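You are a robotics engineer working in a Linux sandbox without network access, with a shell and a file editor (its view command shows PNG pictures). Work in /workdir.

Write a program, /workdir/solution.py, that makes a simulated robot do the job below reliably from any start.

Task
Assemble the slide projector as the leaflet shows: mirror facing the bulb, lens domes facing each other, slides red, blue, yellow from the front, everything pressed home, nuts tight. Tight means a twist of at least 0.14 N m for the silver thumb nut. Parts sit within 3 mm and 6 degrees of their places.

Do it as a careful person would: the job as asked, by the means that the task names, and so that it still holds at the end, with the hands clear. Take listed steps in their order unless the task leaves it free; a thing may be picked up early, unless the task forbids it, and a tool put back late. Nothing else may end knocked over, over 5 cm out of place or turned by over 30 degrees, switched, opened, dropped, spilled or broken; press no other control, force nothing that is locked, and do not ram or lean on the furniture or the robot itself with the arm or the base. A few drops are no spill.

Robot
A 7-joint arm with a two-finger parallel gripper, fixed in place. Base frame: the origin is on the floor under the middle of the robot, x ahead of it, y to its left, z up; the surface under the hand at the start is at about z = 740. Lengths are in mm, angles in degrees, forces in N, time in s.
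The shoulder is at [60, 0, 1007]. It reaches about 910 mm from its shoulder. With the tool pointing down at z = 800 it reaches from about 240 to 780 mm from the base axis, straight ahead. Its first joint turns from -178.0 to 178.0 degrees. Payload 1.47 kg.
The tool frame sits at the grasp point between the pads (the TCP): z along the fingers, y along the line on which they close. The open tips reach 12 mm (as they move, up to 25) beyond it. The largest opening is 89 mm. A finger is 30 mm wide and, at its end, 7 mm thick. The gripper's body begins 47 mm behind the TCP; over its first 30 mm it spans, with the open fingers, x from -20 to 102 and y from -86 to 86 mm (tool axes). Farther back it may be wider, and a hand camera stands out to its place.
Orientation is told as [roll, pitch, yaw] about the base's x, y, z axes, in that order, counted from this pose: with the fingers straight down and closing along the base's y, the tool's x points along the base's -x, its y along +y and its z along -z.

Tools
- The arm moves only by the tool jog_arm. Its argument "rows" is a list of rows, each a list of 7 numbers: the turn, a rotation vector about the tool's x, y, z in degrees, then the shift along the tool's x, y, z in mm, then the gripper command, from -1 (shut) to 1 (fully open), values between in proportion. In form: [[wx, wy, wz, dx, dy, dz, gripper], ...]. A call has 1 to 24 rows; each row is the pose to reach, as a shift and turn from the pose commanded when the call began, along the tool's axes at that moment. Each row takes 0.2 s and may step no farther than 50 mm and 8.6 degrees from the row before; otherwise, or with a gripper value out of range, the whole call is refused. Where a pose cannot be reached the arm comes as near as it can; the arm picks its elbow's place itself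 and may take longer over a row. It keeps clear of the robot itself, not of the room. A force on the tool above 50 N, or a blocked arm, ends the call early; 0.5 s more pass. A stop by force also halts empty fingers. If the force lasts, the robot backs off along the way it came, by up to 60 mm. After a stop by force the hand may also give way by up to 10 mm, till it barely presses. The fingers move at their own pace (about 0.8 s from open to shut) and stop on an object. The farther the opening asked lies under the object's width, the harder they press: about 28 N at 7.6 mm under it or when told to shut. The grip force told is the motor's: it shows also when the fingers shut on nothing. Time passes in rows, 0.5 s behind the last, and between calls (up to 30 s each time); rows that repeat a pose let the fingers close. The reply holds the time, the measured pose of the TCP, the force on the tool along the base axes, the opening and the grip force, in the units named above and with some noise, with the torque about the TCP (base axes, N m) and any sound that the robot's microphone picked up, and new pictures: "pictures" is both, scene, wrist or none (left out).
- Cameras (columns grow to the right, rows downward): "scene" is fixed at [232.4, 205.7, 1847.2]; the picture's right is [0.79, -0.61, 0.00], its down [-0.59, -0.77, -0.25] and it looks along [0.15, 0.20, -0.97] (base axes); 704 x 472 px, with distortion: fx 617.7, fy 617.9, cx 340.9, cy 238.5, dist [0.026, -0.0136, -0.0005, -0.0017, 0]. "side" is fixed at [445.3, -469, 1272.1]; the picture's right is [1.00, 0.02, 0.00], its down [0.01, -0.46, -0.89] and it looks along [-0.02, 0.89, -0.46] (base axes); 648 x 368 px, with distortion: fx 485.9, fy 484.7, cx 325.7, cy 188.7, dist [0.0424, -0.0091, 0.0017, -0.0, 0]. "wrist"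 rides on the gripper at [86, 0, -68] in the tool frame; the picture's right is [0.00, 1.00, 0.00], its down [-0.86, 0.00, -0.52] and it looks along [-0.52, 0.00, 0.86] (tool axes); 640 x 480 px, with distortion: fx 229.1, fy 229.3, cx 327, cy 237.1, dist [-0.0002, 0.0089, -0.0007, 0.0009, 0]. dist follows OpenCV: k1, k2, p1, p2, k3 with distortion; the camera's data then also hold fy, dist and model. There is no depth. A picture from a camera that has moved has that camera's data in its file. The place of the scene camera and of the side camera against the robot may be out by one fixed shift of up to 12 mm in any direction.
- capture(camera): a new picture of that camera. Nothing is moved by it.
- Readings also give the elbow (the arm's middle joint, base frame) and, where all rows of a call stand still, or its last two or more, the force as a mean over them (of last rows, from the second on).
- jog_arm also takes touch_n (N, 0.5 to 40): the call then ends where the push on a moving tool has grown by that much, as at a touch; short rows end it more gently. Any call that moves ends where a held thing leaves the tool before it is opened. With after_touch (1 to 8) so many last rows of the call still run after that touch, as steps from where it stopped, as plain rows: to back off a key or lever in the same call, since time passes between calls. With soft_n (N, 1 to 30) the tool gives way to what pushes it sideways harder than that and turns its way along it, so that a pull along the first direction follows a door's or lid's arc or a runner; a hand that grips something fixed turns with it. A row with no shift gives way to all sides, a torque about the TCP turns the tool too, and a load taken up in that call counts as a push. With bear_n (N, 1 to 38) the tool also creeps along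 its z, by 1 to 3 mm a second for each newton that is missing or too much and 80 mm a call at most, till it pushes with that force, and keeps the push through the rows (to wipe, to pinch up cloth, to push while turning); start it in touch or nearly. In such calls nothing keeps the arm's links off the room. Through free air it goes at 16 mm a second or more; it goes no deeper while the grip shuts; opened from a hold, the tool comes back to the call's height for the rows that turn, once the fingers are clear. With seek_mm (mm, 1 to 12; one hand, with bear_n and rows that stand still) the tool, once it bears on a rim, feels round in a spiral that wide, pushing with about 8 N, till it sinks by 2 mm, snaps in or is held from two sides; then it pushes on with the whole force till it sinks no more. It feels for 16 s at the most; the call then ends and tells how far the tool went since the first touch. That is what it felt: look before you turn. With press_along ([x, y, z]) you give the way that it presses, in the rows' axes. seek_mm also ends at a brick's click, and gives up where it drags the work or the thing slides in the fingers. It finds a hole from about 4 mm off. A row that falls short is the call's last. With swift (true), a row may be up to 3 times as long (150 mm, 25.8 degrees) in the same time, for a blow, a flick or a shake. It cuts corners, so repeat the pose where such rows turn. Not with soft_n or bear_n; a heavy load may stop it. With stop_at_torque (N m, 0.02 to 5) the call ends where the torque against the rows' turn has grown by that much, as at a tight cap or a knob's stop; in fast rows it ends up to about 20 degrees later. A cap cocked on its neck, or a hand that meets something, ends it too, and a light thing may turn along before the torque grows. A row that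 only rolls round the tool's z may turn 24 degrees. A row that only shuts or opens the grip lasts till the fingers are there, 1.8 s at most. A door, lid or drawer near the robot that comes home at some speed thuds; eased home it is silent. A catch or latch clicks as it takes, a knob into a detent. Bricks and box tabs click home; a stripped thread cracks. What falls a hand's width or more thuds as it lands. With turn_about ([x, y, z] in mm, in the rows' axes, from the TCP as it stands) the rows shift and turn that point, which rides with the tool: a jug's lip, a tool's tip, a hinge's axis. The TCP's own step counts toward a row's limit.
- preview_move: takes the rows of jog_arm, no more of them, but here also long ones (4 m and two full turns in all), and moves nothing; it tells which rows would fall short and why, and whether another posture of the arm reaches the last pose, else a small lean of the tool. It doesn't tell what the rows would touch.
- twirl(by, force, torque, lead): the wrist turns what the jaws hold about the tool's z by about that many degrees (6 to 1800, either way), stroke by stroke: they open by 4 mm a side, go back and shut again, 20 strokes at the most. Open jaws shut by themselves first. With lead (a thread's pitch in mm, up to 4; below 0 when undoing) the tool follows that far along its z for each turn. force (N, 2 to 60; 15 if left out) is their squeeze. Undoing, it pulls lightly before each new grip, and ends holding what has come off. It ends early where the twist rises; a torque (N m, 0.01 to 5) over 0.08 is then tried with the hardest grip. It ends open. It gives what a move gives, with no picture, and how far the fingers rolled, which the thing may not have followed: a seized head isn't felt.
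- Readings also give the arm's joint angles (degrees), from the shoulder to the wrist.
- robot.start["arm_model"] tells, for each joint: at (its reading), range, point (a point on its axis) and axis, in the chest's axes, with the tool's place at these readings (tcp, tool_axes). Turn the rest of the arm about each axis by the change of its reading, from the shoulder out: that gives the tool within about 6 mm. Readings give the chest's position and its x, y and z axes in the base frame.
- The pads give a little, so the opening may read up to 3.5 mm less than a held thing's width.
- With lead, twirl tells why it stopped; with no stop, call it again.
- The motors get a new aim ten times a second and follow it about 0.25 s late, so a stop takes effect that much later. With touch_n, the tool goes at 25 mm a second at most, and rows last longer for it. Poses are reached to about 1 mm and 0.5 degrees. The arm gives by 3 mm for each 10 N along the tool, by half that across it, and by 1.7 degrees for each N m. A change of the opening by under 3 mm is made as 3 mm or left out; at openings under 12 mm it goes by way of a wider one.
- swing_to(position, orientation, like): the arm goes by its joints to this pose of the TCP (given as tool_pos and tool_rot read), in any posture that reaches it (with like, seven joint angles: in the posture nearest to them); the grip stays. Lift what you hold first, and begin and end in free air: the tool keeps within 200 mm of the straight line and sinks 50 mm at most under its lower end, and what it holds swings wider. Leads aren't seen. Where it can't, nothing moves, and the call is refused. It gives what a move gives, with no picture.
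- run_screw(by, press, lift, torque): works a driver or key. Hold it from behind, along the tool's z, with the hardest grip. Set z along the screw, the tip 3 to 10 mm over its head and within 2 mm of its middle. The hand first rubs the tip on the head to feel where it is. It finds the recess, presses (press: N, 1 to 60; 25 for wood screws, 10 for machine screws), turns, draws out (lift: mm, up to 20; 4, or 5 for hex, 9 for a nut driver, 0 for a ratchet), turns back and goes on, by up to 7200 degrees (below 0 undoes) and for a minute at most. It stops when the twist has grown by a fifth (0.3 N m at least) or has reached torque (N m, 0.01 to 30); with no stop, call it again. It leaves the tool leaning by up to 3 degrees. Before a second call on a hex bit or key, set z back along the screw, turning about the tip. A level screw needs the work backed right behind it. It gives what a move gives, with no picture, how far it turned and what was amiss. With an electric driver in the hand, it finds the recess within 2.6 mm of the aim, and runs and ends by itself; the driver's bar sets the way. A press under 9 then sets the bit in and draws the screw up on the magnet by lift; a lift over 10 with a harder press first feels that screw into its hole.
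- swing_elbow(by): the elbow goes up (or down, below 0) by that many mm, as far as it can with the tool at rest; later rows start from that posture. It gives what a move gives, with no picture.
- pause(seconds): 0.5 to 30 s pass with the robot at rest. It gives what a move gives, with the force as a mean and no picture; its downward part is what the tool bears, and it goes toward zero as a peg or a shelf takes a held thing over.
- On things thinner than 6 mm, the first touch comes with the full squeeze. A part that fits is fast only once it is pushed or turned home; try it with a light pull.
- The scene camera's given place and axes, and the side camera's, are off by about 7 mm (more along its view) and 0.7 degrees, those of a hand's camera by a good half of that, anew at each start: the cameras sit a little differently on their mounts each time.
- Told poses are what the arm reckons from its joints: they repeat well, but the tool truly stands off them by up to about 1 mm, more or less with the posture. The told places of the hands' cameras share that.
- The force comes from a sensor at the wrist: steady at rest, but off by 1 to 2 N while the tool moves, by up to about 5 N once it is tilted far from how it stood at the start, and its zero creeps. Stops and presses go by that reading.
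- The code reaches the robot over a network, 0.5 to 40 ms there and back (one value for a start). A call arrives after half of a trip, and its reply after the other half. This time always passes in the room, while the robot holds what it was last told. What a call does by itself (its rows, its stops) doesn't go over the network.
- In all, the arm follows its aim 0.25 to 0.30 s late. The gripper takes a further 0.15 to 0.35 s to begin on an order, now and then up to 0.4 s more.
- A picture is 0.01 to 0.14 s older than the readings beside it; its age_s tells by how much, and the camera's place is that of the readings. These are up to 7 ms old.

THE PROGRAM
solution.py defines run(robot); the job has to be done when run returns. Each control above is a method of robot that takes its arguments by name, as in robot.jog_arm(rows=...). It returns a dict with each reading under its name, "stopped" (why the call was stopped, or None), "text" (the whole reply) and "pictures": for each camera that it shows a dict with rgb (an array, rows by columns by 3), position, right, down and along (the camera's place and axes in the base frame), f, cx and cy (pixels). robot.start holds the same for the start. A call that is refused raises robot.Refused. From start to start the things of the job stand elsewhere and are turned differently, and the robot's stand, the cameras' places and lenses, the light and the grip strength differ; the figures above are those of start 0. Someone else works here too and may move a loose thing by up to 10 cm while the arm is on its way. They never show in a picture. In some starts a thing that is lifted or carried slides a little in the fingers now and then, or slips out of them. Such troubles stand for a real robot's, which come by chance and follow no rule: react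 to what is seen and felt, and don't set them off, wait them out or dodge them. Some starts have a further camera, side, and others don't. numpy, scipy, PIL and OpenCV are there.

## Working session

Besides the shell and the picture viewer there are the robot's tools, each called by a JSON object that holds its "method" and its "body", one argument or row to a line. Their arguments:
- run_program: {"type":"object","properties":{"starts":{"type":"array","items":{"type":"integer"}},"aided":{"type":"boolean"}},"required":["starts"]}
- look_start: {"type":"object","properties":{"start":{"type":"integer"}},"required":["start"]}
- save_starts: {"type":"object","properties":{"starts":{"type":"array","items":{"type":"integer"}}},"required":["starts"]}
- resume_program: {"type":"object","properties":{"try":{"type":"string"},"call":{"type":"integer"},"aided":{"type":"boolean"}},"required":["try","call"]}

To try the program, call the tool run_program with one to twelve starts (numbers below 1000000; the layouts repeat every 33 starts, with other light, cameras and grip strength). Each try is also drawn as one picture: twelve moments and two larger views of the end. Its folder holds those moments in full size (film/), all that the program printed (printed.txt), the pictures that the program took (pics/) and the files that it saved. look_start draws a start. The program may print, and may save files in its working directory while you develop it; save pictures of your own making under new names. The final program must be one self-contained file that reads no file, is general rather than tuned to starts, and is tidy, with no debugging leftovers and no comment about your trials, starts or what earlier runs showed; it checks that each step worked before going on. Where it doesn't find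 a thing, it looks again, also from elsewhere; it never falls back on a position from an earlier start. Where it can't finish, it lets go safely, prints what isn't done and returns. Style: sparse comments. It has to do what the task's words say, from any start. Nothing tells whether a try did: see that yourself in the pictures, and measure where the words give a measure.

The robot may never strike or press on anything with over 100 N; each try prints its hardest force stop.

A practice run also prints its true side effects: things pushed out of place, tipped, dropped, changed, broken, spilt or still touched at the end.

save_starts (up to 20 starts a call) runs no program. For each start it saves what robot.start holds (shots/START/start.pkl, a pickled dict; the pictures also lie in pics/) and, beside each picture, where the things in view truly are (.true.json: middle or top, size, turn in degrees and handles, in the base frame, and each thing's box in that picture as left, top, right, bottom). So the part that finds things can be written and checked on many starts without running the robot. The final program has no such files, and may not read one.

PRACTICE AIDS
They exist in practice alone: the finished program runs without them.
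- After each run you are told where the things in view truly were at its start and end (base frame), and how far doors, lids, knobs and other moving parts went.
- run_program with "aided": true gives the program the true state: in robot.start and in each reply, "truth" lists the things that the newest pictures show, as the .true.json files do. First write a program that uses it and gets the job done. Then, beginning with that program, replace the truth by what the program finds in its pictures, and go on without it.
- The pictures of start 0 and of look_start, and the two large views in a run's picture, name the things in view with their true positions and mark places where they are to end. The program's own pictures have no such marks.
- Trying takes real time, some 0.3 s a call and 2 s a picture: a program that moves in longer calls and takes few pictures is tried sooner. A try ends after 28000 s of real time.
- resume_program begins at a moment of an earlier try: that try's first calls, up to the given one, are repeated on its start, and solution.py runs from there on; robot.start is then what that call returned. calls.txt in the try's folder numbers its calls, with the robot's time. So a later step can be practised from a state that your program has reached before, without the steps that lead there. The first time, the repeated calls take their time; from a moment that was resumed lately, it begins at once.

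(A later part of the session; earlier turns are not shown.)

View /tmp/m.png

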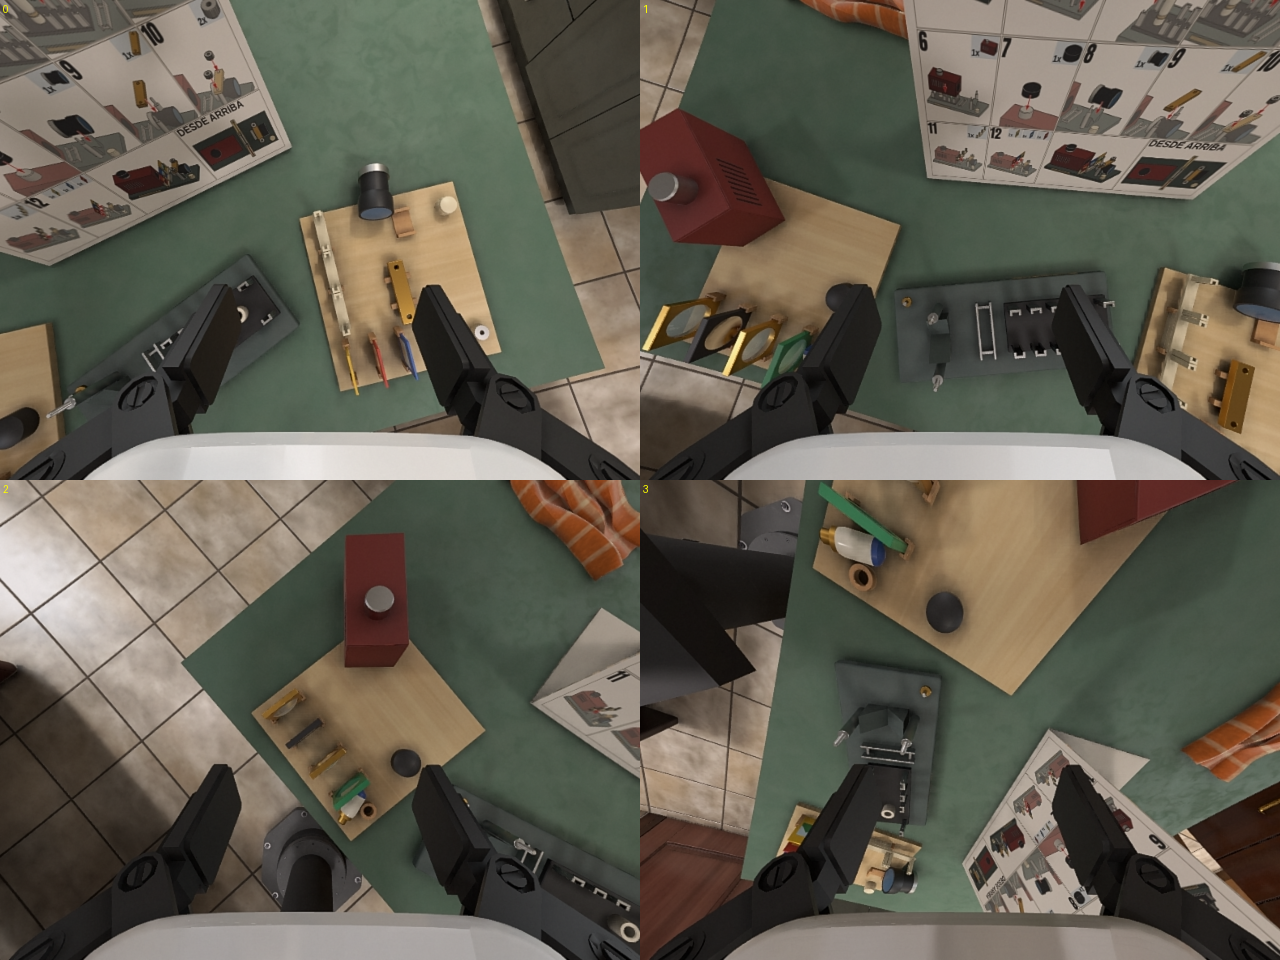

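```bash
cd /workdir && ls -la src dev && wc -l src/*.py && cat src/a_geom.py src/b_models.py
```

```text
dev:
total 116
drwxr-xr-x 2 agent agent  4096 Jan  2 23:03 .
drwxr-xr-x 8 agent agent  4096 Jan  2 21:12 ..
-rw-r--r-- 1 agent agent  1890 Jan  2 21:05 ba.py
-rw-r--r-- 1 agent agent  2172 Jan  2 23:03 base.py
-rw-r--r-- 1 agent agent   214 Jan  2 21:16 build.py
-rw-r--r-- 1 agent agent  1816 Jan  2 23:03 dbg.py
-rw-r--r-- 1 agent agent 16256 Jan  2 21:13 dim.pkl
-rw-r--r-- 1 agent agent  5125 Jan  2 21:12 dimfit.py
-rw-r--r-- 1 agent agent   153 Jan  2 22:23 ed.py
-rw-r--r-- 1 agent agent   709 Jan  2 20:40 geo.py
-rw-r--r-- 1 agent agent   176 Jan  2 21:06 he0.npy
-rw-r--r-- 1 agent agent  1948 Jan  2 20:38 kin.py
-rw-r--r-- 1 agent agent  1853 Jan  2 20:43 lib0.py
-rw-r--r-- 1 agent agent  2117 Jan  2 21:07 m0.py
-rw-r--r-- 1 agent agent  4746 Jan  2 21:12 models_p.py
-rw-r--r-- 1 agent agent   614 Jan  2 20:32 mont.py
-rw-r--r-- 1 agent agent  1137 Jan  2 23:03 off.py
-rw-r--r-- 1 agent agent   202 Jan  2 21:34 off.sh
-rw-r--r-- 1 agent agent  2222 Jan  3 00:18 plantest.py
-rw-r--r-- 1 agent agent   376 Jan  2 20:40 show.py
-rw-r--r-- 1 agent agent  1477 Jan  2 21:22 t_survey.py
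-rw-r--r-- 1 agent agent   314 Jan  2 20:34 tr.py
-rw-r--r-- 1 agent agent   952 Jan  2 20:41 view.py
-rw-r--r-- 1 agent agent   659 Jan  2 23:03 x1.py

src:
total 104
drwxr-xr-x 2 agent agent  4096 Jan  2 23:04 .
drwxr-xr-x 8 agent agent  4096 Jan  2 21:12 ..
-rw-r--r-- 1 agent agent 10102 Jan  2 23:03 a_geom.py
-rw-r--r-- 1 agent agent  6497 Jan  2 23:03 b_models.py
-rw-r--r-- 1 agent agent  9842 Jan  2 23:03 c_view.py
-rw-r--r-- 1 agent agent 18638 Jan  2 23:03 d_sight.py
-rw-r--r-- 1 agent agent  6066 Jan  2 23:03 e_arm.py
-rw-r--r-- 1 agent agent 11500 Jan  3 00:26 f_plan.py
-rw-r--r-- 1 agent agent  1570 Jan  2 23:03 g_steps.py
-rw-r--r-- 1 agent agent 18184 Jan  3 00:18 h_job.py
  259 src/a_geom.py
  141 src/b_models.py
  210 src/c_view.py
  338 src/d_sight.py
  148 src/e_arm.py
  232 src/f_plan.py
   32 src/g_steps.py
  408 src/h_job.py
 1768 total
"""Assembles the slide projector.

Every part has a solid model that is fitted to the hand camera's pictures.
Grips are chosen by reach and clearance, and each part is pushed home by feel.
Lengths are in mm, angles in degrees, forces in N.
"""
import itertools
from functools import cached_property, lru_cache

import cv2
import numpy as np
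from scipy.spatial import ConvexHull, cKDTree
from scipy.spatial.transform import Rotation

X, Y, Z = np.eye(3)
norm = np.linalg.norm
CUBE = np.array(list(itertools.product((-1, 1), repeat=3)))
TABLE_Z = 740


# ---------------------------------------------------------------- poses

def rot(axis, angle):
    return cv2.Rodrigues(np.asarray(axis, float) * np.radians(angle))[0]


def rotvec(R):
    return Rotation.from_matrix(R).as_rotvec(degrees=True)


def pose(p=(0, 0, 0), R=None):
    T = np.eye(4)
    T[:3, 3] = p
    if R is not None:
        T[:3, :3] = R
    return T


def twist(change):
    return pose(change[:3], rot(change[3:], 1))


def untwist(T):
    return np.r_[T[:3, 3], rotvec(T[:3, :3])]


def inv(T):
    return pose(-T[:3, :3].T @ T[:3, 3], T[:3, :3].T)


def apply(T, points):
    return np.asarray(points, float) @ T[:3, :3].T + T[:3, 3]


def shifted(T, by):
    return pose(T[:3, 3] + by, T[:3, :3])


def turned(T, R, about):
    return pose(about + R @ (T[:3, 3] - about), R @ T[:3, :3])


def unit(v):
    return v / np.maximum(norm(v, axis=-1, keepdims=True), 1e-9)


def heading(v):
    return np.degrees(np.arctan2(v[1], v[0]))


def wrap(angle):
    return (angle + 180) % 360 - 180


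def angle_between(a, b):
    return np.degrees(np.arccos(np.clip(unit(a) @ unit(b), -1, 1)))


def aligning(a, b):
    """The smallest rotation that takes direction a to direction b."""
    return rot(unit(np.cross(a, b)), angle_between(a, b))


def orthonormal(M):
    u, _, v = np.linalg.svd(M)
    return u @ v


# ---------------------------------------------------------------- solid models

# Colour of a top face, and how much darker and brighter the material may look.
MATERIALS = {
    'table': ((78, 97, 81), 0.45, 1.4),
    'wood': ((165, 143, 106), 0.45, 1.3),
    'rack': ((135, 104, 70), 0.4, 1.25),
    'iron': ((66, 74, 70), 0.25, 1.35),
    'black': ((43, 42, 41), 0.15, 1.7),
    'steel': ((160, 160, 157), 0.5, 1.7),
    'cream': ((180, 170, 141), 0.55, 1.3),
    'brass': ((128, 94, 32), 0.4, 2.0),
    'maroon': ((90, 40, 35), 0.45, 1.4),
    'green': ((47, 108, 70), 0.45, 1.4),
    'red': ((142, 42, 32), 0.45, 1.4),
    'blue': ((48, 74, 130), 0.4, 1.4),
    'yellow': ((175, 138, 36), 0.5, 1.35),
    'paper': ((140, 137, 126), 0.55, 1.5),
    'glass': ((128, 129, 112), 0.55, 1.3),
    'hole': ((46, 35, 22), 0.1, 2.0),
}
MATERIAL = {name: i for i, name in enumerate(MATERIALS)}
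COLOURS = np.array([m[0] for m in MATERIALS.values()], float)


def solid(material, x, y, z, axis=-1, edges=True):
    """A box, or the cylinder along `axis` inside it. A lone number is a half size."""
    span = np.array([sorted(s) if np.ndim(s) else (-s, s) for s in (x, y, z)], float)
    return span.mean(1), np.diff(span)[:, 0] / 2, axis, MATERIAL[material], edges


def rod(material, radius, z, x=0, y=0, edges=True):
    return solid(material, (x - radius, x + radius), (y - radius, y + radius), z, 2, edges)


def spread(half, step):
    n = max(1, int(round(2 * half / step)))
    return ((np.arange(n) + 0.5) / n * 2 - 1) * half


class Shape:
    def __init__(self, solids, step=3.0):
        self.centre, self.half, self.axis, self.material, self.crisp = map(np.array, zip(*solids))
        self.step = step
        self.round = np.flatnonzero(self.axis >= 0)
        self.radial = 1 - np.eye(3)[self.axis[self.round]]
        self.radius = (self.half[self.round] * self.radial).max(1, initial=0)
        low, high = (self.centre - self.half).min(0), (self.centre + self.half).max(0)
        self.middle, self.size = (low + high) / 2, high - low
        self.reach = norm(self.size) / 2

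    def depths(self, points):
        """Signed distance of each point from each solid."""
        rel = points[:, None] - self.centre
        q = np.abs(rel) - self.half
        out = norm(np.maximum(q, 0), axis=2) + np.minimum(q.max(2), 0)
        if len(self.round):
            side = norm(rel[:, self.round] * self.radial, axis=2) - self.radius
            end = (q[:, self.round] * (1 - self.radial)).sum(2)
            out[:, self.round] = (np.hypot(np.maximum(side, 0), np.maximum(end, 0))
                                  + np.minimum(np.maximum(side, end), 0))
        return out

    def cast(self, origin, rays):
        """Where rays from one origin first hit: ray parameter, material and normal."""
        rel = origin - self.centre
        slope = 1 / np.where(np.abs(rays) < 1e-9, 1e-9, rays)
        near, far = 0, np.inf
        for k in range(3):
            mid = -slope[:, k, None] * rel[:, k]
            half = np.abs(slope[:, k, None]) * self.half[:, k]
            near, far = np.maximum(near, mid - half), np.minimum(far, mid + half)
        if len(self.round):
            flat = rel[self.round] * self.radial
            a, b = rays ** 2 @ self.radial.T + 1e-12, rays @ flat.T
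            disc = b * b - a * ((flat ** 2).sum(1) - self.radius ** 2)
            root = np.where(disc > 0, np.sqrt(np.abs(disc)), -np.inf)
            near[:, self.round] = np.maximum(near[:, self.round], (-b - root) / a)
            far[:, self.round] = np.minimum(far[:, self.round], (root - b) / a)
        near[near >= far] = np.inf
        i = near.argmin(1)
        t = near[np.arange(len(rays)), i]
        local = (rel[i] + np.minimum(t, 1e3)[:, None] * rays) / self.half[i]
        face = np.eye(3)[np.abs(local).argmax(1)]
        mantle = (self.axis[i] >= 0) & (np.abs(local[np.arange(len(i)), self.axis[i]]) < 0.999)
        face[mantle] = 1 - np.eye(3)[self.axis[i][mantle]]
        return t, self.material[i], unit(face * local)

    def rim(self, i, step):
        n = max(8, int(2 * np.pi * self.half[i, self.axis[i] - 1] / step))
        angles = np.arange(n) * 2 * np.pi / n
        return np.roll(np.c_[0 * angles, np.cos(angles), np.sin(angles)], self.axis[i], 1)

    @cached_property
    def creases(self):
        """Points on the outer edges: place, tangent, outward direction and solid."""
        rows = []
        for i in np.flatnonzero(self.crisp):
            c, h, axes = self.centre[i], self.half[i], np.eye(3)
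            if self.axis[i] >= 0:
                for end, out in itertools.product((-1, 1), self.rim(i, self.step)):
                    along = end * axes[self.axis[i]]
                    rows.append((c + h * (along + out), along, out, i))
                continue
            for k, s, t in itertools.product(range(3), (-1, 1), (-1, 1)):
                a, b = s * axes[k - 1], t * axes[k - 2]
                if h[k] > 0.5:
                    rows += [(c + h * (a + b) + u * axes[k], a, b, i)
                             for u in spread(h[k], max(self.step, h[k] / 25))]
        P, A, B, owner = map(np.array, zip(*rows))
        keep = np.ones(len(P), bool)
        for s, t in ((1, 1), (1, -1), (-1, 1)):
            keep &= self.depths(P + 0.02 * (s * A + t * B)).min(1) > 0
        return P[keep], np.cross(A, B)[keep], (A + B)[keep], owner[keep]

    def edges(self, eye):
        """The creases, and the cylinders' outlines as seen from `eye`."""
        rows = [self.creases]
        for i, radial, r in zip(self.round, self.radial, self.radius):
            to_eye = (eye - self.centre[i]) * radial
            along = 1 - radial
            length = self.half[i] @ along
            if self.crisp[i] and length > 1 and norm(to_eye) > r:
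                u = spread(length, self.step)[:, None]
                for side in (-1, 1):
                    out = rot(along, side * np.degrees(np.arccos(r / norm(to_eye)))) @ unit(to_eye)
                    rows.append((self.centre[i] + r * out + u * along, along + 0 * u, out + 0 * u,
                                 np.full(len(u), i)))
        return [np.concatenate(column) for column in zip(*rows)]

    @cached_property
    def patches(self):
        """Points spread over what shows from outside, the lesser colours early: place, normal and material."""
        rng, rows = np.random.default_rng(0), []
        for direction in unit(rng.normal(size=(120, 3))):
            eye = self.middle + 6 * self.reach * direction
            rays = self.middle + rng.uniform(-0.5, 0.5, (50, 3)) * self.size - eye
            t, material, normal = self.cast(eye, rays)
            hit = np.isfinite(t)
            rows.append((eye + t[hit, None] * rays[hit], normal[hit], material[hit]))
        columns = [np.concatenate(column) for column in zip(*rows)]
        share = np.bincount(columns[2])[columns[2]] / len(columns[2])
        order = np.argsort(rng.exponential(np.where(share > 0.08, share, 1) ** 0.5))
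        return [column[order] for column in columns]

    @cached_property
    def skin(self):
        """Points all over the outer surface, for clearance checks."""
        step, rows = max(3.0, self.step), []
        for i, (c, h) in enumerate(zip(self.centre, self.half)):
            ticks = [np.linspace(-s, s, int(2 * s / step) + 2) for s in h]
            for k in range(3) if self.axis[i] < 0 else [self.axis[i]]:
                grid = np.meshgrid(*[t[[0, -1]] if j == k else t for j, t in enumerate(ticks)])
                rows.append(c + np.stack(grid, -1).reshape(-1, 3))
            if self.axis[i] >= 0:
                along = np.eye(3)[self.axis[i]]
                rows += [c + h * self.rim(i, step) + u * along for u in ticks[self.axis[i]]]
        points = np.concatenate(rows)
        depth = np.concatenate([self.depths(p).min(1) for p in np.array_split(points, 20)])
        return points[np.abs(depth) < 0.01]

    @cached_property
    def corners(self):
        return self.skin[ConvexHull(self.skin).vertices]

    @cached_property
    def main(self):
        """The material that shows most."""
        return np.bincount(self.patches[2][self.patches[2] != MATERIAL['glass']]).argmax()


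def capped(make, z):
    """A dark upright solid with a bright top."""
    return [make('iron', (z[0], z[1] - 0.6)), make('steel', (z[1] - 0.6, z[1]))]


def channels(material, x, y, gap, span, z):
    """Two upright U profiles around (x, y) that take a plate 2 * gap thick and 2 * span wide."""
    solids = []
    for side in (-1, 1):
        end = y + side * span
        solids.append(solid(material, (x - gap - 2.85, x + gap + 2.85), (end, end + side * 2.85), z))
        solids += [solid(material, (x + s * gap, x + s * (gap + 2.85)), (end - side * 4.3, end), z)
                   for s in (-1, 1)]
    return solids


MIRROR_X, REAR_LENS_X, FILTER_X, FRONT_LENS_X = -139, -69, -41, -13
SOCKET_X, GATE_X, STUD_X, STUD_Y, PIN_X, PIN_Y = -104, 28, 93.9, 37, 140, -49
PLATE_RACKS = [(x, -85, 9) for x in (-95, -45, 5, 55)]
SLIDE_RACKS = [(x, -90, 9) for x in (-100, -60, -20)]
STRAP_RACK = (0, -10, 17)
SLIDE_PITCH, CHIMNEY_X = 58, -28.2
BOARD = solid('wood', 124.7, 134.7, (0, 9))


def bed_shape():
    solids = [solid('iron', 159.6, 67.8, (0, 18)), solid('black', (-151, -0.8), 35.5, (18, 23)),
              rod('cream', 11.4, (23, 39), SOCKET_X), rod('hole', 6.6, (39, 39.05), SOCKET_X),
              rod('brass', 6.8, (18, 23.5), PIN_X, PIN_Y), rod('steel', 2.6, (23.5, 34.7), PIN_X, PIN_Y),
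              solid('iron', (80, 108), 28, (18, 28), edges=False)]
    for x in (MIRROR_X, REAR_LENS_X, FILTER_X, FRONT_LENS_X):
        solids += channels('black', x, 0, 4.4, 28.4, (23, 51.3))
        solids += channels('steel', x, 0, 4.4, 28.4, (51.3, 51.9))
    for s in (-1, 1):
        solids += capped(lambda m, z: solid(m, (GATE_X + s * 8.5, GATE_X + s * 11.3), 39.7, z), (18, 30.8))
        solids += capped(lambda m, z: solid(m, (GATE_X - 8.5, GATE_X + 8.5), (s * 30.7, s * 33.5), z), (18, 25.3))
        solids += capped(lambda m, z: rod(m, 6.4, z, STUD_X, s * STUD_Y), (18, 77.2))
        solids.append(rod('steel', 2.9, (77.2, 95.8), STUD_X, s * STUD_Y))
        solids += [solid('iron', (80, 108), (s * y, s * 28), (y + 21, y + 28), edges=False) for y in (7, 14, 21, 27)]
    return Shape(solids)


def optics_board_shape():
    solids = [BOARD, rod('rack', 11.4, (9, 22.5), 102, -85)]
    for x, y, _ in PLATE_RACKS:
        solids += channels('rack', x, y, 5, 29, (9, 23))
    return Shape(solids, 4)


def slides_board_shape():
    solids = [BOARD, solid('rack', (15.5, 44.5), (76, 104), (9, 18), edges=False)]
    solids += channels('rack', -95, 45, 9, 31, (9, 20))
    solids += [solid('rack', 19.8, (y - 3.8, y + 3.8), (9, 17)) for y in (-30, 10)]
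    for x, y, _ in SLIDE_RACKS:
        solids += channels('rack', x, y, 2, 25.8, (9, 22.5))
    return Shape(solids, 4)


def leaflet_shape():
    sheet = [solid('paper', (0.577 * z, 0.577 * z + 7), 210, (z, z + 11), edges=False) for z in range(2, 270, 11)]
    return Shape([solid('paper', (0, 190), 210, (0, 2))] + sheet, 8)


def plate_shape(material, faces, dome=()):
    """A framed glass standing on the origin; its mirror side or dome looks along +x."""
    solids = [solid(material, 3.8, 27.8, (0, 59.8))]
    solids += [solid('glass', (s * 3.8, s * 3.85), 22, (8.4, 52.4), 0) for s in faces]
    solids += [solid('glass', (x - 2, x), r, (30 - r, 30 + r), 0, edges=False) for x, r in dome]
    return Shape(solids, 2)


def slide_shape(material):
    windows = [solid('glass', (s * 1.4, s * 1.45), 17, (13, 37), edges=False) for s in (-1, 1)]
    return Shape([solid(material, 1.4, 24.8, (0, 50))] + windows, 2)


def carrier_shape():
    solids = [solid('cream', 7.9, 29.7, (0, 13.5)), solid('cream', 7.9, 88.8, (13.5, 17))]
    for y in (-SLIDE_PITCH, 0, SLIDE_PITCH):
        solids += channels('cream', 0, y, 2.1, 25.5, (17, 43))
    return Shape(solids)


SHAPES = {
    'bed': bed_shape(),
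    'board': Shape([BOARD], 4),
    'optics board': optics_board_shape(),
    'slides board': slides_board_shape(),
    'leaflet': leaflet_shape(),
    'hem': Shape([solid('paper', (0, 30), 210, (0, 2))], 8),
    'bulb': Shape([rod('brass', 6, (0, 11.5)), rod('brass', 9, (11.5, 17.9)), rod('cream', 11.65, (17.9, 49)),
                   rod('blue', 11.7, (49, 52)), rod('blue', 8, (52, 57), edges=False)], 1.5),
    'knob': Shape([rod('cream', 13.1, (0, 18.1))], 1.5),
    'mirror': plate_shape('black', (1,)),
    'lens': plate_shape('brass', (-1, 1), ((5.85, 19), (7.85, 14), (9.85, 7))),
    'filter': plate_shape('green', (-1, 1)),
    'house': Shape([solid('maroon', 77, 38.1, (0, 76.7)), rod('maroon', 16.8, (76.7, 93.5), CHIMNEY_X),
                    rod('steel', 16.8, (93.5, 94.6), CHIMNEY_X), solid('black', (77, 77.1), 23, (12.7, 58.7), 0)]),
    'cowl': Shape([rod('black', 20.4, (0, 16)), rod('black', 12, (16, 20), edges=False)], 1.5),
    'barrel': Shape([rod('steel', 23.3, (-34.1, -22.5)), rod('black', 20.4, (-22.5, 6.6)),
                     rod('black', 24.9, (6.6, 34.1))], 2),
    'strap': Shape([solid('brass', 10.9, 45.9, (0, 7.9))]
                   + [rod('hole', 3.6, z, 0, y) for y in (-STUD_Y, STUD_Y) for z in ((7.9, 7.95), (-0.05, 0))], 1.5),
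    'nut': Shape([rod('steel', 10.45, (0, 12.4)), rod('hole', 3, (12.4, 12.45)), rod('hole', 3, (-0.05, 0))], 1.2),
    'carrier': carrier_shape(),
    'red slide': slide_shape('red'),
    'blue slide': slide_shape('blue'),
    'yellow slide': slide_shape('yellow'),
}
BOARDS = ('optics board', 'slides board')
FIXTURES = BOARDS + ('board', 'bed', 'leaflet', 'hem')
ROUND = ('bulb', 'knob', 'cowl', 'barrel', 'nut 1', 'nut 2')
SLIDES = ('red slide', 'blue slide', 'yellow slide')
RACKS = {
    'optics board': [(('mirror', 'lens 1', 'lens 2', 'filter'), PLATE_RACKS)],
    'slides board': [(SLIDES, SLIDE_RACKS), (('strap',), [STRAP_RACK])],
}
UPRIGHT, LYING, HALF_TURN = np.eye(3), rot(Y, 90), rot(Z, 180)
HOMES = {
    'bulb': ('optics board', [pose((102, -85, 11))]),
    'carrier': ('slides board', [pose((-95, 45, 9))]),
    'nut': ('slides board', [pose((45, -95, 9)), pose((98, -95, 9))]),
}
USUAL = {'bulb': [UPRIGHT, LYING], 'barrel': [LYING]}
FALLEN = {'barrel': [UPRIGHT, rot(Y, 180)], 'house': [rot(X, 90), rot(X, -90)], 'bulb': [], 'strap': [LYING],
          'mirror': [LYING, LYING.T], 'lens': [LYING, LYING.T], 'cowl': [LYING, rot(Y, 180)]}


def kind_of(name):
    return name.rstrip(' 12')


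def attitudes(name, fallen=False):
    """The ways in which a part may rest."""
    return USUAL.get(name, [UPRIGHT]) + (FALLEN.get(kind_of(name), [LYING]) if fallen else [])


def shape_of(name):
    return SHAPES[kind_of(name)]
```

```bash
cd /workdir && cat src/e_arm.py src/f_plan.py src/g_steps.py
```

```text
# ---------------------------------------------------------------- the arm

DOWN = np.diag([-1.0, 1, -1])
FULL_OPENING = 88.8
MAX_STRETCH = 645


def reading_pose(reading):
    return pose(reading['tool_pos'], Rotation.from_euler('xyz', reading['tool_rot'], degrees=True).as_matrix() @ DOWN)


def between(A, B, share):
    turn = rotvec(B[:3, :3] @ A[:3, :3].T)
    return pose(A[:3, 3] + share * (B[:3, 3] - A[:3, 3]), rot(turn, share) @ A[:3, :3])


def line(A, B, step=40.0, turn=7.5):
    """Evenly spaced poses after A up to B."""
    n = max(norm(B[:3, 3] - A[:3, 3]) / step, norm(rotvec(B[:3, :3] @ A[:3, :3].T)) / turn)
    n = max(1, int(np.ceil(n)))
    return [between(A, B, k / n) for k in range(1, n + 1)]


class Kinematics:
    def __init__(self, start):
        model = start['arm_model']
        chest = pose(start['chest position'], np.array(start['chest axes']).T)
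        self.zero, self.limits = np.array(model['at']), np.array(model['range'])
        self.points, self.axes = apply(chest, model['point']), unit(np.array(model['axis']) @ chest[:3, :3].T)
        self.tool = chest @ pose(model['tcp'], orthonormal(np.array(model['tool_axes']).T))
        self.shoulder = self.points[1]

    def forward(self, q):
        """The tool's pose, and a point and the axis of each joint."""
        R, t = np.eye(3), np.zeros(3)
        points, axes = np.empty((7, 3)), np.empty((7, 3))
        for i, angle in enumerate(q - self.zero):
            points[i], axes[i] = R @ self.points[i] + t, R @ self.axes[i]
            R = R @ rot(self.axes[i], angle)
            t = points[i] - R @ self.points[i]
        return pose(t, R) @ self.tool, points, axes

    def bearing(self, point):
        return heading(point - self.shoulder)

    def stretch(self, T):
        """The least distance from shoulder to wrist with the tool at T."""
        rel = T[:3, 3] - 247 * T[:3, 2] - self.shoulder
        along = rel @ T[:3, 2]
        return np.hypot(along, np.sqrt(max(rel @ rel - along ** 2, 0)) - 76)

    def roll(self, T):
        """About the last joint's angle with the tool at T."""
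        return wrap(self.bearing(T[:3, 3] - 247 * T[:3, 2]) - heading(aligning(T[:3, 2], -Z) @ T[:3, 0]))

    def solve(self, T, seed=None):
        """Joint angles for a tool pose, elbow up and clear of the limits, or None."""
        if self.stretch(T) > MAX_STRETCH:
            return None
        if seed is None:
            seed = [self.bearing(T[:3, 3] - 247 * T[:3, 2]), 30, 0, 95, 0, 50, np.clip(self.roll(T), -160, 160)]
        q = np.array(seed, float)
        low, high = self.limits[:, 0] + 6, self.limits[:, 1] - 6
        low[3] = 28
        for i in range(40):
            now, points, axes = self.forward(q)
            turn = cv2.Rodrigues(T[:3, :3] @ now[:3, :3].T)[0][:, 0]
            error = np.r_[T[:3, 3] - now[:3, 3], 200 * turn]
            if norm(error) < 0.5 and i > 6:
                return q
            J = np.vstack([np.cross(axes, now[:3, 3] - points).T, 200 * axes.T])
            inverse = J.T @ np.linalg.inv(J @ J.T + 30 * np.eye(6))
            wish = -q * [0, 0, 0.4, 0, 0.1, 0, 0] * (i < 6)
            step = np.degrees(inverse @ error) + wish - inverse @ J @ wish
            q = np.clip(q + step * min(1, 25 / max(np.abs(step).max(), 1e-9)), low, high)
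        return None


class Arm:
    def __init__(self, robot):
        self.robot, self.reading = robot, robot.start
        self.kin = Kinematics(robot.start)
        self.opening, self.snapped = FULL_OPENING, False

    @property
    def T(self):
        return reading_pose(self.reading)

    @property
    def joints(self):
        return np.array(self.reading['joint angles'])

    @property
    def width(self):
        return self.reading['grip_width']

    @property
    def force(self):
        return np.array(self.reading['contact_force'])

    def call(self, name, **arguments):
        self.reading = getattr(self.robot, name)(**arguments)
        self.snapped |= any(line.startswith('heard') and 'snap' in line for line in self.reading['text'].splitlines())
        return self.reading['stopped']

    def follow(self, path, origin=None, **options):
        """Runs through tool poses, reckoned from `origin` or the measured pose. Returns why it was stopped."""
        path = list(path)
        while path:
            here, origin = self.T if origin is None else origin, None
            rows, last = [], np.zeros(6)
            grip = float(np.clip(2 * self.opening / FULL_OPENING - 1, -1, 1))
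            while path and len(rows) < 24 and norm(last[:3]) < 120:
                rel = inv(here) @ path[0]
                step = np.r_[rotvec(rel[:3, :3]), rel[:3, 3]] - last
                excess = max(norm(step[:3]) / 8.4, norm(step[3:]) / 49)
                last = last + step / (1 if excess <= 1 else np.ceil(excess))
                rows.append([*map(float, last), grip])
                if excess <= 1:
                    path.pop(0)
            stopped = self.call('jog_arm', rows=rows, **options)
            if stopped:
                return stopped
        return None

    def move(self, T, step=40.0, **options):
        return self.follow(line(self.T, T, step), **options)

    def grip(self, opening):
        self.opening = opening
        return self.follow([self.T])

    def descend(self, goal, heights, touch):
        """Sinks through the heights over a pose until a touch, averaging out the servo error on the first three."""
        origin = self.T
        for k, height in enumerate(heights[:3], 2):
            T = shifted(goal, height * Z)
            stopped = self.follow(line(origin, T, 5), origin, touch_n=touch)
            if stopped:
                return stopped
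            origin = between(T, self.T, 1 / k)
        return self.follow([shifted(goal, height * Z) for height in heights[3:]], origin, touch_n=touch)

    def bear(self, force, **options):
        """Pushes straight down with a force."""
        return self.follow([self.T] * 6, bear_n=force, press_along=(-self.T[2, :3]).tolist(), **options)


# ---------------------------------------------------------------- grips and clearance

# Ways to pinch each part: closing direction, width, the point between the pads, and a handicap.
PINCHES = {
    'bulb': [(Y, 23.4, (0, 0, 42), 0), (Y, 23.4, (0, 0, 34), 0.3)],
    'knob': [(Y, 27.5, (0, 0, 13), 0)],
    'mirror': [(Y, 55.8, (0, 0, 50), 0), (X, 7.8, (0, 0, 54), 1)],
    'lens': [(Y, 55.8, (0, 0, 50), 0), (X, 7.8, (0, 0, 54), 2)],
    'filter': [(Y, 55.8, (0, 0, 50), 0), (X, 7.8, (0, 0, 54), 1)],
    'house': [(Y, 76.5, (-3, 0, 62), 0)] + [(Y, 76.5, (x, 0, 62), 2.5) for x in (-30, 25)]
             + [(rot(Z, a) @ X, 34, (CHIMNEY_X, 0, 89), 3 + abs(a) / 30) for a in (-45, -30, -15, 0, 15, 30, 45)],
    'cowl': [(Y, 41, (0, 0, 12), 0)],
    'barrel': [(Z, 68, (0, 0, 0), 0), (Y, 50.5, (0, 0, 22), 0.3)],
    'strap': [(X, 22, (0, y, 5), abs(y) / 60) for y in (-28, 0, 28)],
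    'nut': [(Y, 21.6, (0, 0, 10), 0)],
    'carrier': [(Y, 73.6, (0, 0, 34), 0), (X, 9.9, (0, 29, 36), 1.5), (X, 9.9, (0, -29, 36), 1.5)],
    'slide': [(X, 3, (0, 0, 44), 0), (Y, 49.8, (0, 0, 42), 2)],
}
TWO_WAY = ('filter', 'strap', 'carrier') + SLIDES


class Hold:
    """A grip on a part: the tool's pose in the part's frame."""

    def __init__(self, T, width, cost):
        self.T, self.width, self.cost = T, width, cost


@lru_cache(None)
def holds(name):
    """All grips that give the pads enough to bear on, best first."""
    shape, found = shape_of(name), []
    pad = np.mgrid[-14:15:2, :1, -37:0:2].reshape(3, -1).T
    for closing, width, point, handicap in PINCHES[kind_of(name).split()[-1]]:
        top = X if closing is Z else Z
        widest = shape.depths(point + closing * (width / 2 - 1) + np.outer((-3.5, 0, 3.5), np.cross(closing, top))).min()
        signs = (1,) if name in ROUND and closing is not Z else (1, -1)
        leans = (0,) if closing is Z else range(-135, 136, 15)
        for sign, lean, bite, aside in itertools.product(signs, leans, (-3, 0, 3, 6, 9, 13), (0, 8)):
            if aside and not 0 < abs(lean) < 75:
                continue
            y, z = sign * closing, rot(closing, lean) @ -top
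            T = pose(point + z * (bite - tip_length(width)) + aside * unit(top - z * (z @ top)),
                     np.c_[np.cross(y, z), y, z])
            sunk = [apply(T, pad + (0, s * (width / 2 - 1), tip_length(width))) for s in (-1, 1)]
            depth = np.array([shape.depths(points).min(1) for points in sunk])
            touching = pad[(depth < widest + 0.15).all(0)]
            if len(touching) < 3 or depth.min() < widest - 0.8:
                continue
            x, _, z = touching.mean(0)
            margin = min(15 - abs(x), -z, 9)
            if margin > 2.5 and hand_shape(round(width + 8)).depths(apply(inv(T), shape.skin[::3])).min() > 1.5:
                found.append(Hold(T, width, handicap + aside / 16 + 3 / norm(touching.std(0)) + 6 / margin))
    return sorted(found, key=lambda hold: hold.cost)


def likenesses(name, T):
    """The poses in which a part looks the same as at T."""
    angles = range(0, 360, 15) if name in ROUND else (0, 180) if name in TWO_WAY else (0,)
    return [T @ pose(R=rot(Z, a)) for a in angles]


class Space:
    """The room that the known bodies leave to the hand."""

    def __init__(self, world, kin, *without):
        self.world, self.kin = world, kin
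        points = np.concatenate([apply(b.T, b.shape.skin) for b in world.without(*without)] + [np.zeros((1, 3))])
        self.points = np.float32(points[points[:, 2] > TABLE_Z + 10.5])

    def gap(self, shape, T, limit=12):
        """The distance from a shape at T to the nearest body, up to the limit."""
        near = self.points[self.points[:, 2] > apply(T, shape.corners)[:, 2].min() - limit]
        local = (near - np.float32(T[:3, 3])) @ np.float32(T[:3, :3])
        local = local[(np.abs(local - shape.middle) < shape.size / 2 + limit).all(1)]
        return shape.depths(local).min(initial=limit)

    def height(self, T, width):
        """How far the hand is over the table and the boards."""
        hand = hand_shape(round(width))
        corners = apply(T, (hand.centre[:, None] + CUBE * hand.half[:, None]).reshape(-1, 3))
        return (corners[:, 2] - self.world.ground(corners)).min()

    def strain(self, T, rise=0):
        """A quick measure of how awkward a tool pose is for the arm."""
        stretch = max(self.kin.stretch(T), self.kin.stretch(shifted(T, rise * Z)))
        tilt = angle_between(T[:3, 2], -Z)
        if stretch > MAX_STRETCH or tilt > 80:
            return np.inf
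        return (tilt / 25) ** 2 + (max(0, stretch - 610) / 25) ** 2 + (self.kin.roll(T) / 150) ** 6

    def rate(self, T, width, rise, gaps):
        """The cost of coming down to T with open fingers, and the best opening for it."""
        if self.height(T, width) < 1.4:
            return np.inf, None
        best = (np.inf, None)
        for gap in gaps:
            opening = min(width + 2 * gap, FULL_OPENING)
            room = gap
            for up, w in ((0, opening), (0, width), (12, opening), (25, opening), (45, opening)):
                if room > 1.2:
                    room = min(room, self.gap(hand_shape(round(w)), shifted(T, up * Z), gap))
            if room > 1.2 and 4 / room < best[0]:
                best = (4 / room, opening)
            if room >= gap:
                break
        if best[1] and any(self.kin.solve(shifted(T, up * Z)) is None for up in (0, rise)):
            return np.inf, None
        return best

    def best(self, hold, poses, rise, gaps, bound=np.inf):
        """The cheapest of a part's poses for a grip: cost, that pose and the opening."""
        best = (bound, None, None)
        for strain, i in sorted((self.strain(T @ hold.T, rise), i) for i, T in enumerate(poses)):
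            if strain + 4 / gaps[0] >= best[0]:
                break
            cost, opening = self.rate(poses[i] @ hold.T, hold.width, rise, gaps)
            if strain + cost < best[0]:
                best = (strain + cost, poses[i], opening)
        return best


PICK_GAPS, PLACE_GAPS = (10, 6, 3.5), (4,)


class Plan:
    def __init__(self, cost, hold, source, opening, target):
        self.cost, self.hold, self.source, self.opening, self.target = cost, hold, source, opening, target


def plan_move(space, name, source, targets, rise):
    """The best grip for taking a part from its source to one of the target poses, or None."""
    sources = likenesses(name, source) if name in ROUND else [source]
    ranked = [(hold.cost + min(space.strain(T @ hold.T, 50) for T in sources),
               min(space.strain(T @ hold.T, rise) for T in targets), hold) for hold in holds(name)]
    best = None
    for first, second, hold in sorted(ranked, key=lambda r: r[0] + r[1]):
        bound = best.cost if best else 40
        if first + second + 1.4 >= bound:
            break
        pick, at, opening = space.best(hold, sources, 50, PICK_GAPS, bound - hold.cost - second - 1)
        if opening:
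            place, to, _ = space.best(hold, targets, rise, PLACE_GAPS, bound - hold.cost - pick)
            if to is not None:
                best = Plan(hold.cost + pick + place, hold, at, opening, to)
    return best


def parkings(space, name, near):
    """Open, level places within easy reach, nearest first; for each, the poses that a part may take there."""
    world, margin = space.world, shape_of(name).reach + 12
    grid = np.mgrid[-700:700:20, -700:700:20, :1].reshape(3, -1).T + space.kin.shoulder * (1, 1, 0)
    grid = grid[(np.abs(norm((grid - space.kin.shoulder)[:, :2], axis=1) - 490) < 150) & world.on_table(grid, margin)]
    ring = np.array([margin * rot(Z, a)[0] for a in range(0, 360, 20)])
    grid = grid[(world.ground(grid[:, None] + ring) == world.ground(grid)[:, None]).all(1)]
    room = cKDTree(space.points[:, :2]).query(grid[:, :2])[0] - margin
    merit = np.minimum(room, 60) - 0.12 * norm((grid - near)[:, :2], axis=1)
    tried = []
    for i in np.argsort(-merit):
        if room[i] > 0 and len(tried) < 4 and all(norm(grid[i] - place) > 90 for place in tried):
            tried.append(grid[i])
            yield lambda R, place=grid[i]: [world.resting(name, rot(Z, a) @ R, place).T for a in range(0, 360, 30)]


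def plan_detour(space, name, source, targets, rise, bound):
    """A move to a parking place from which the part can be taken to its target, or None."""
    ways = [LYING] if name == 'bulb' else sorted(attitudes(name, True), key=lambda R: -R[2] @ source[2, :3])
    for parking in parkings(space, name, source[:3, 3]):
        for R in ways:
            best = None
            for T in parking(R)[:1 if name in ROUND and abs(R[2, 2]) > 0.9 else None]:
                first = plan_move(space, name, source, likenesses(name, T) if name in ROUND else [T], 20)
                second = first and (plan_move(space, name, T, targets, rise) if targets else Plan(0, *[None] * 4))
                if second and second.cost + first.cost / 2 < bound:
                    best, bound = first, second.cost + first.cost / 2
            if best:
                return best
    return None


def route(space, start, joints, goal, width, load=None):
    """Tool poses from start to goal, over a height at which hand and load stay clear, or None."""
    kin, shapes = space.kin, [(hand_shape(round(width)), np.eye(4))] + ([load] if load else [])

    def raised(T, z):
        up = shifted(T, Z * max(0, z - T[2, 3]))
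        for _ in range(30):
            if kin.stretch(up) < max(MAX_STRETCH - 12, kin.stretch(T)) + 0.5:
                break
            up = shifted(up, 4 * unit((kin.shoulder - up[:3, 3]) * (1, 1, 0)))
        return up

    def room(T):
        return min(space.gap(shape, T @ at, 15) for shape, at in shapes)

    ends = min(room(start), room(goal), 15)
    for z in (0, 880, 920, 960, 1000, 1050):
        first, last = raised(start, z), raised(goal, z)
        a, b = kin.solve(first, joints), kin.solve(last)
        if a is None or b is None:
            continue
        if norm(rotvec(last[:3, :3] @ first[:3, :3].T)) < 30 and norm((last - first)[:3, 3]) < 150 and abs(a - b)[6] < 90:
            middle = line(first, last, 15, 4)
        else:
            middle = [kin.forward(q)[0] for q in np.linspace(a, b, int(np.abs(b - a).max() / 1.5) + 2)[1:-1]] + [last]
        lowest = min(start[2, 3], goal[2, 3]) - 25
        if all(T[2, 3] > lowest and room(T) >= (ends - 1 if z == 0 else 15) for T in middle[::2]):
            return line(start, first) * (first is not start) + thinned(first, middle) + line(last, goal)
    return None


def thinned(start, poses):
    kept = [start]
    for T, following in zip(poses, poses[1:]):
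        step = untwist(inv(kept[-1]) @ following)
        if norm(step[:3]) > 46 or norm(step[3:]) > 8:
            kept.append(T)
    return kept[1:] + poses[-1:]


def viewpoint(space, point, distance, roll, width=FULL_OPENING):
    """A clear tool pose from which the hand camera sees a point, the camera `roll` round from the far side."""
    outward = rot(Z, space.kin.bearing(point))
    for farther, tilt in itertools.product((0, 40, 90), (0, 12, 24, 36, 48)):
        R = outward @ rot(Y, -tilt) @ rot(Z, 180 + roll) @ DOWN
        T = pose(point - R @ (30, 0, distance + farther), R)
        if (space.kin.stretch(T) < MAX_STRETCH - 10 and space.gap(hand_shape(round(width)), T, 25) >= 25
                and space.kin.solve(T) is not None):
            return T
    return None


# ---------------------------------------------------------------- the leaflet's steps

class Step:
    """Where a part belongs on its host, how far it runs in after first meeting it, and the push it gets."""

    def __init__(self, name, host, place, R, run, push):
        self.name, self.host, self.seat, self.run, self.push = name, host, pose(place, R), run, push


STEPS = [
    Step('bulb', 'bed', (SOCKET_X, 0, 29.3), UPRIGHT, 10, 15),
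    Step('knob', 'bed', (PIN_X, PIN_Y, 24), UPRIGHT, 11, 12),
    Step('mirror', 'bed', (MIRROR_X, 0, 25.6), UPRIGHT, 26.5, 15),
    Step('lens 1', 'bed', (REAR_LENS_X, 0, 25.6), UPRIGHT, 26.5, 15),
    Step('lens 2', 'bed', (FRONT_LENS_X, 0, 25.6), HALF_TURN, 26.5, 15),
    Step('filter', 'bed', (FILTER_X, 0, 25.6), UPRIGHT, 26.5, 15),
    Step('house', 'bed', (-76, 0, 19.7), UPRIGHT, 68, 15),
    Step('cowl', 'house', (CHIMNEY_X, 0, 86), UPRIGHT, 9, 12),
    Step('barrel', 'bed', (102, 0, 55.8), LYING, 20, 12),
    Step('strap', 'bed', (STUD_X, 0, 77), UPRIGHT, 19, 10),
    Step('nut 1', 'bed', (STUD_X, STUD_Y, 90.3), UPRIGHT, 5.5, 5),
    Step('nut 2', 'bed', (STUD_X, -STUD_Y, 90.3), UPRIGHT, 5.5, 5),
    Step('carrier', 'bed', (GATE_X, 0, 19.8), UPRIGHT, 11.2, 18),
    Step('red slide', 'carrier', (0, -SLIDE_PITCH, 17.3), UPRIGHT, 26, 5),
    Step('blue slide', 'carrier', (0, 0, 17.3), UPRIGHT, 26, 10),
    Step('yellow slide', 'carrier', (0, SLIDE_PITCH, 17.3), UPRIGHT, 26, 5),
]
SNAP_FITS, NUTS = ('knob', 'cowl'), ('nut 1', 'nut 2')
SNAP_FORCE = 38
NUT_TORQUE, THREAD_PITCH, THREAD_RUN = 0.24, 0.8, 5.3
```

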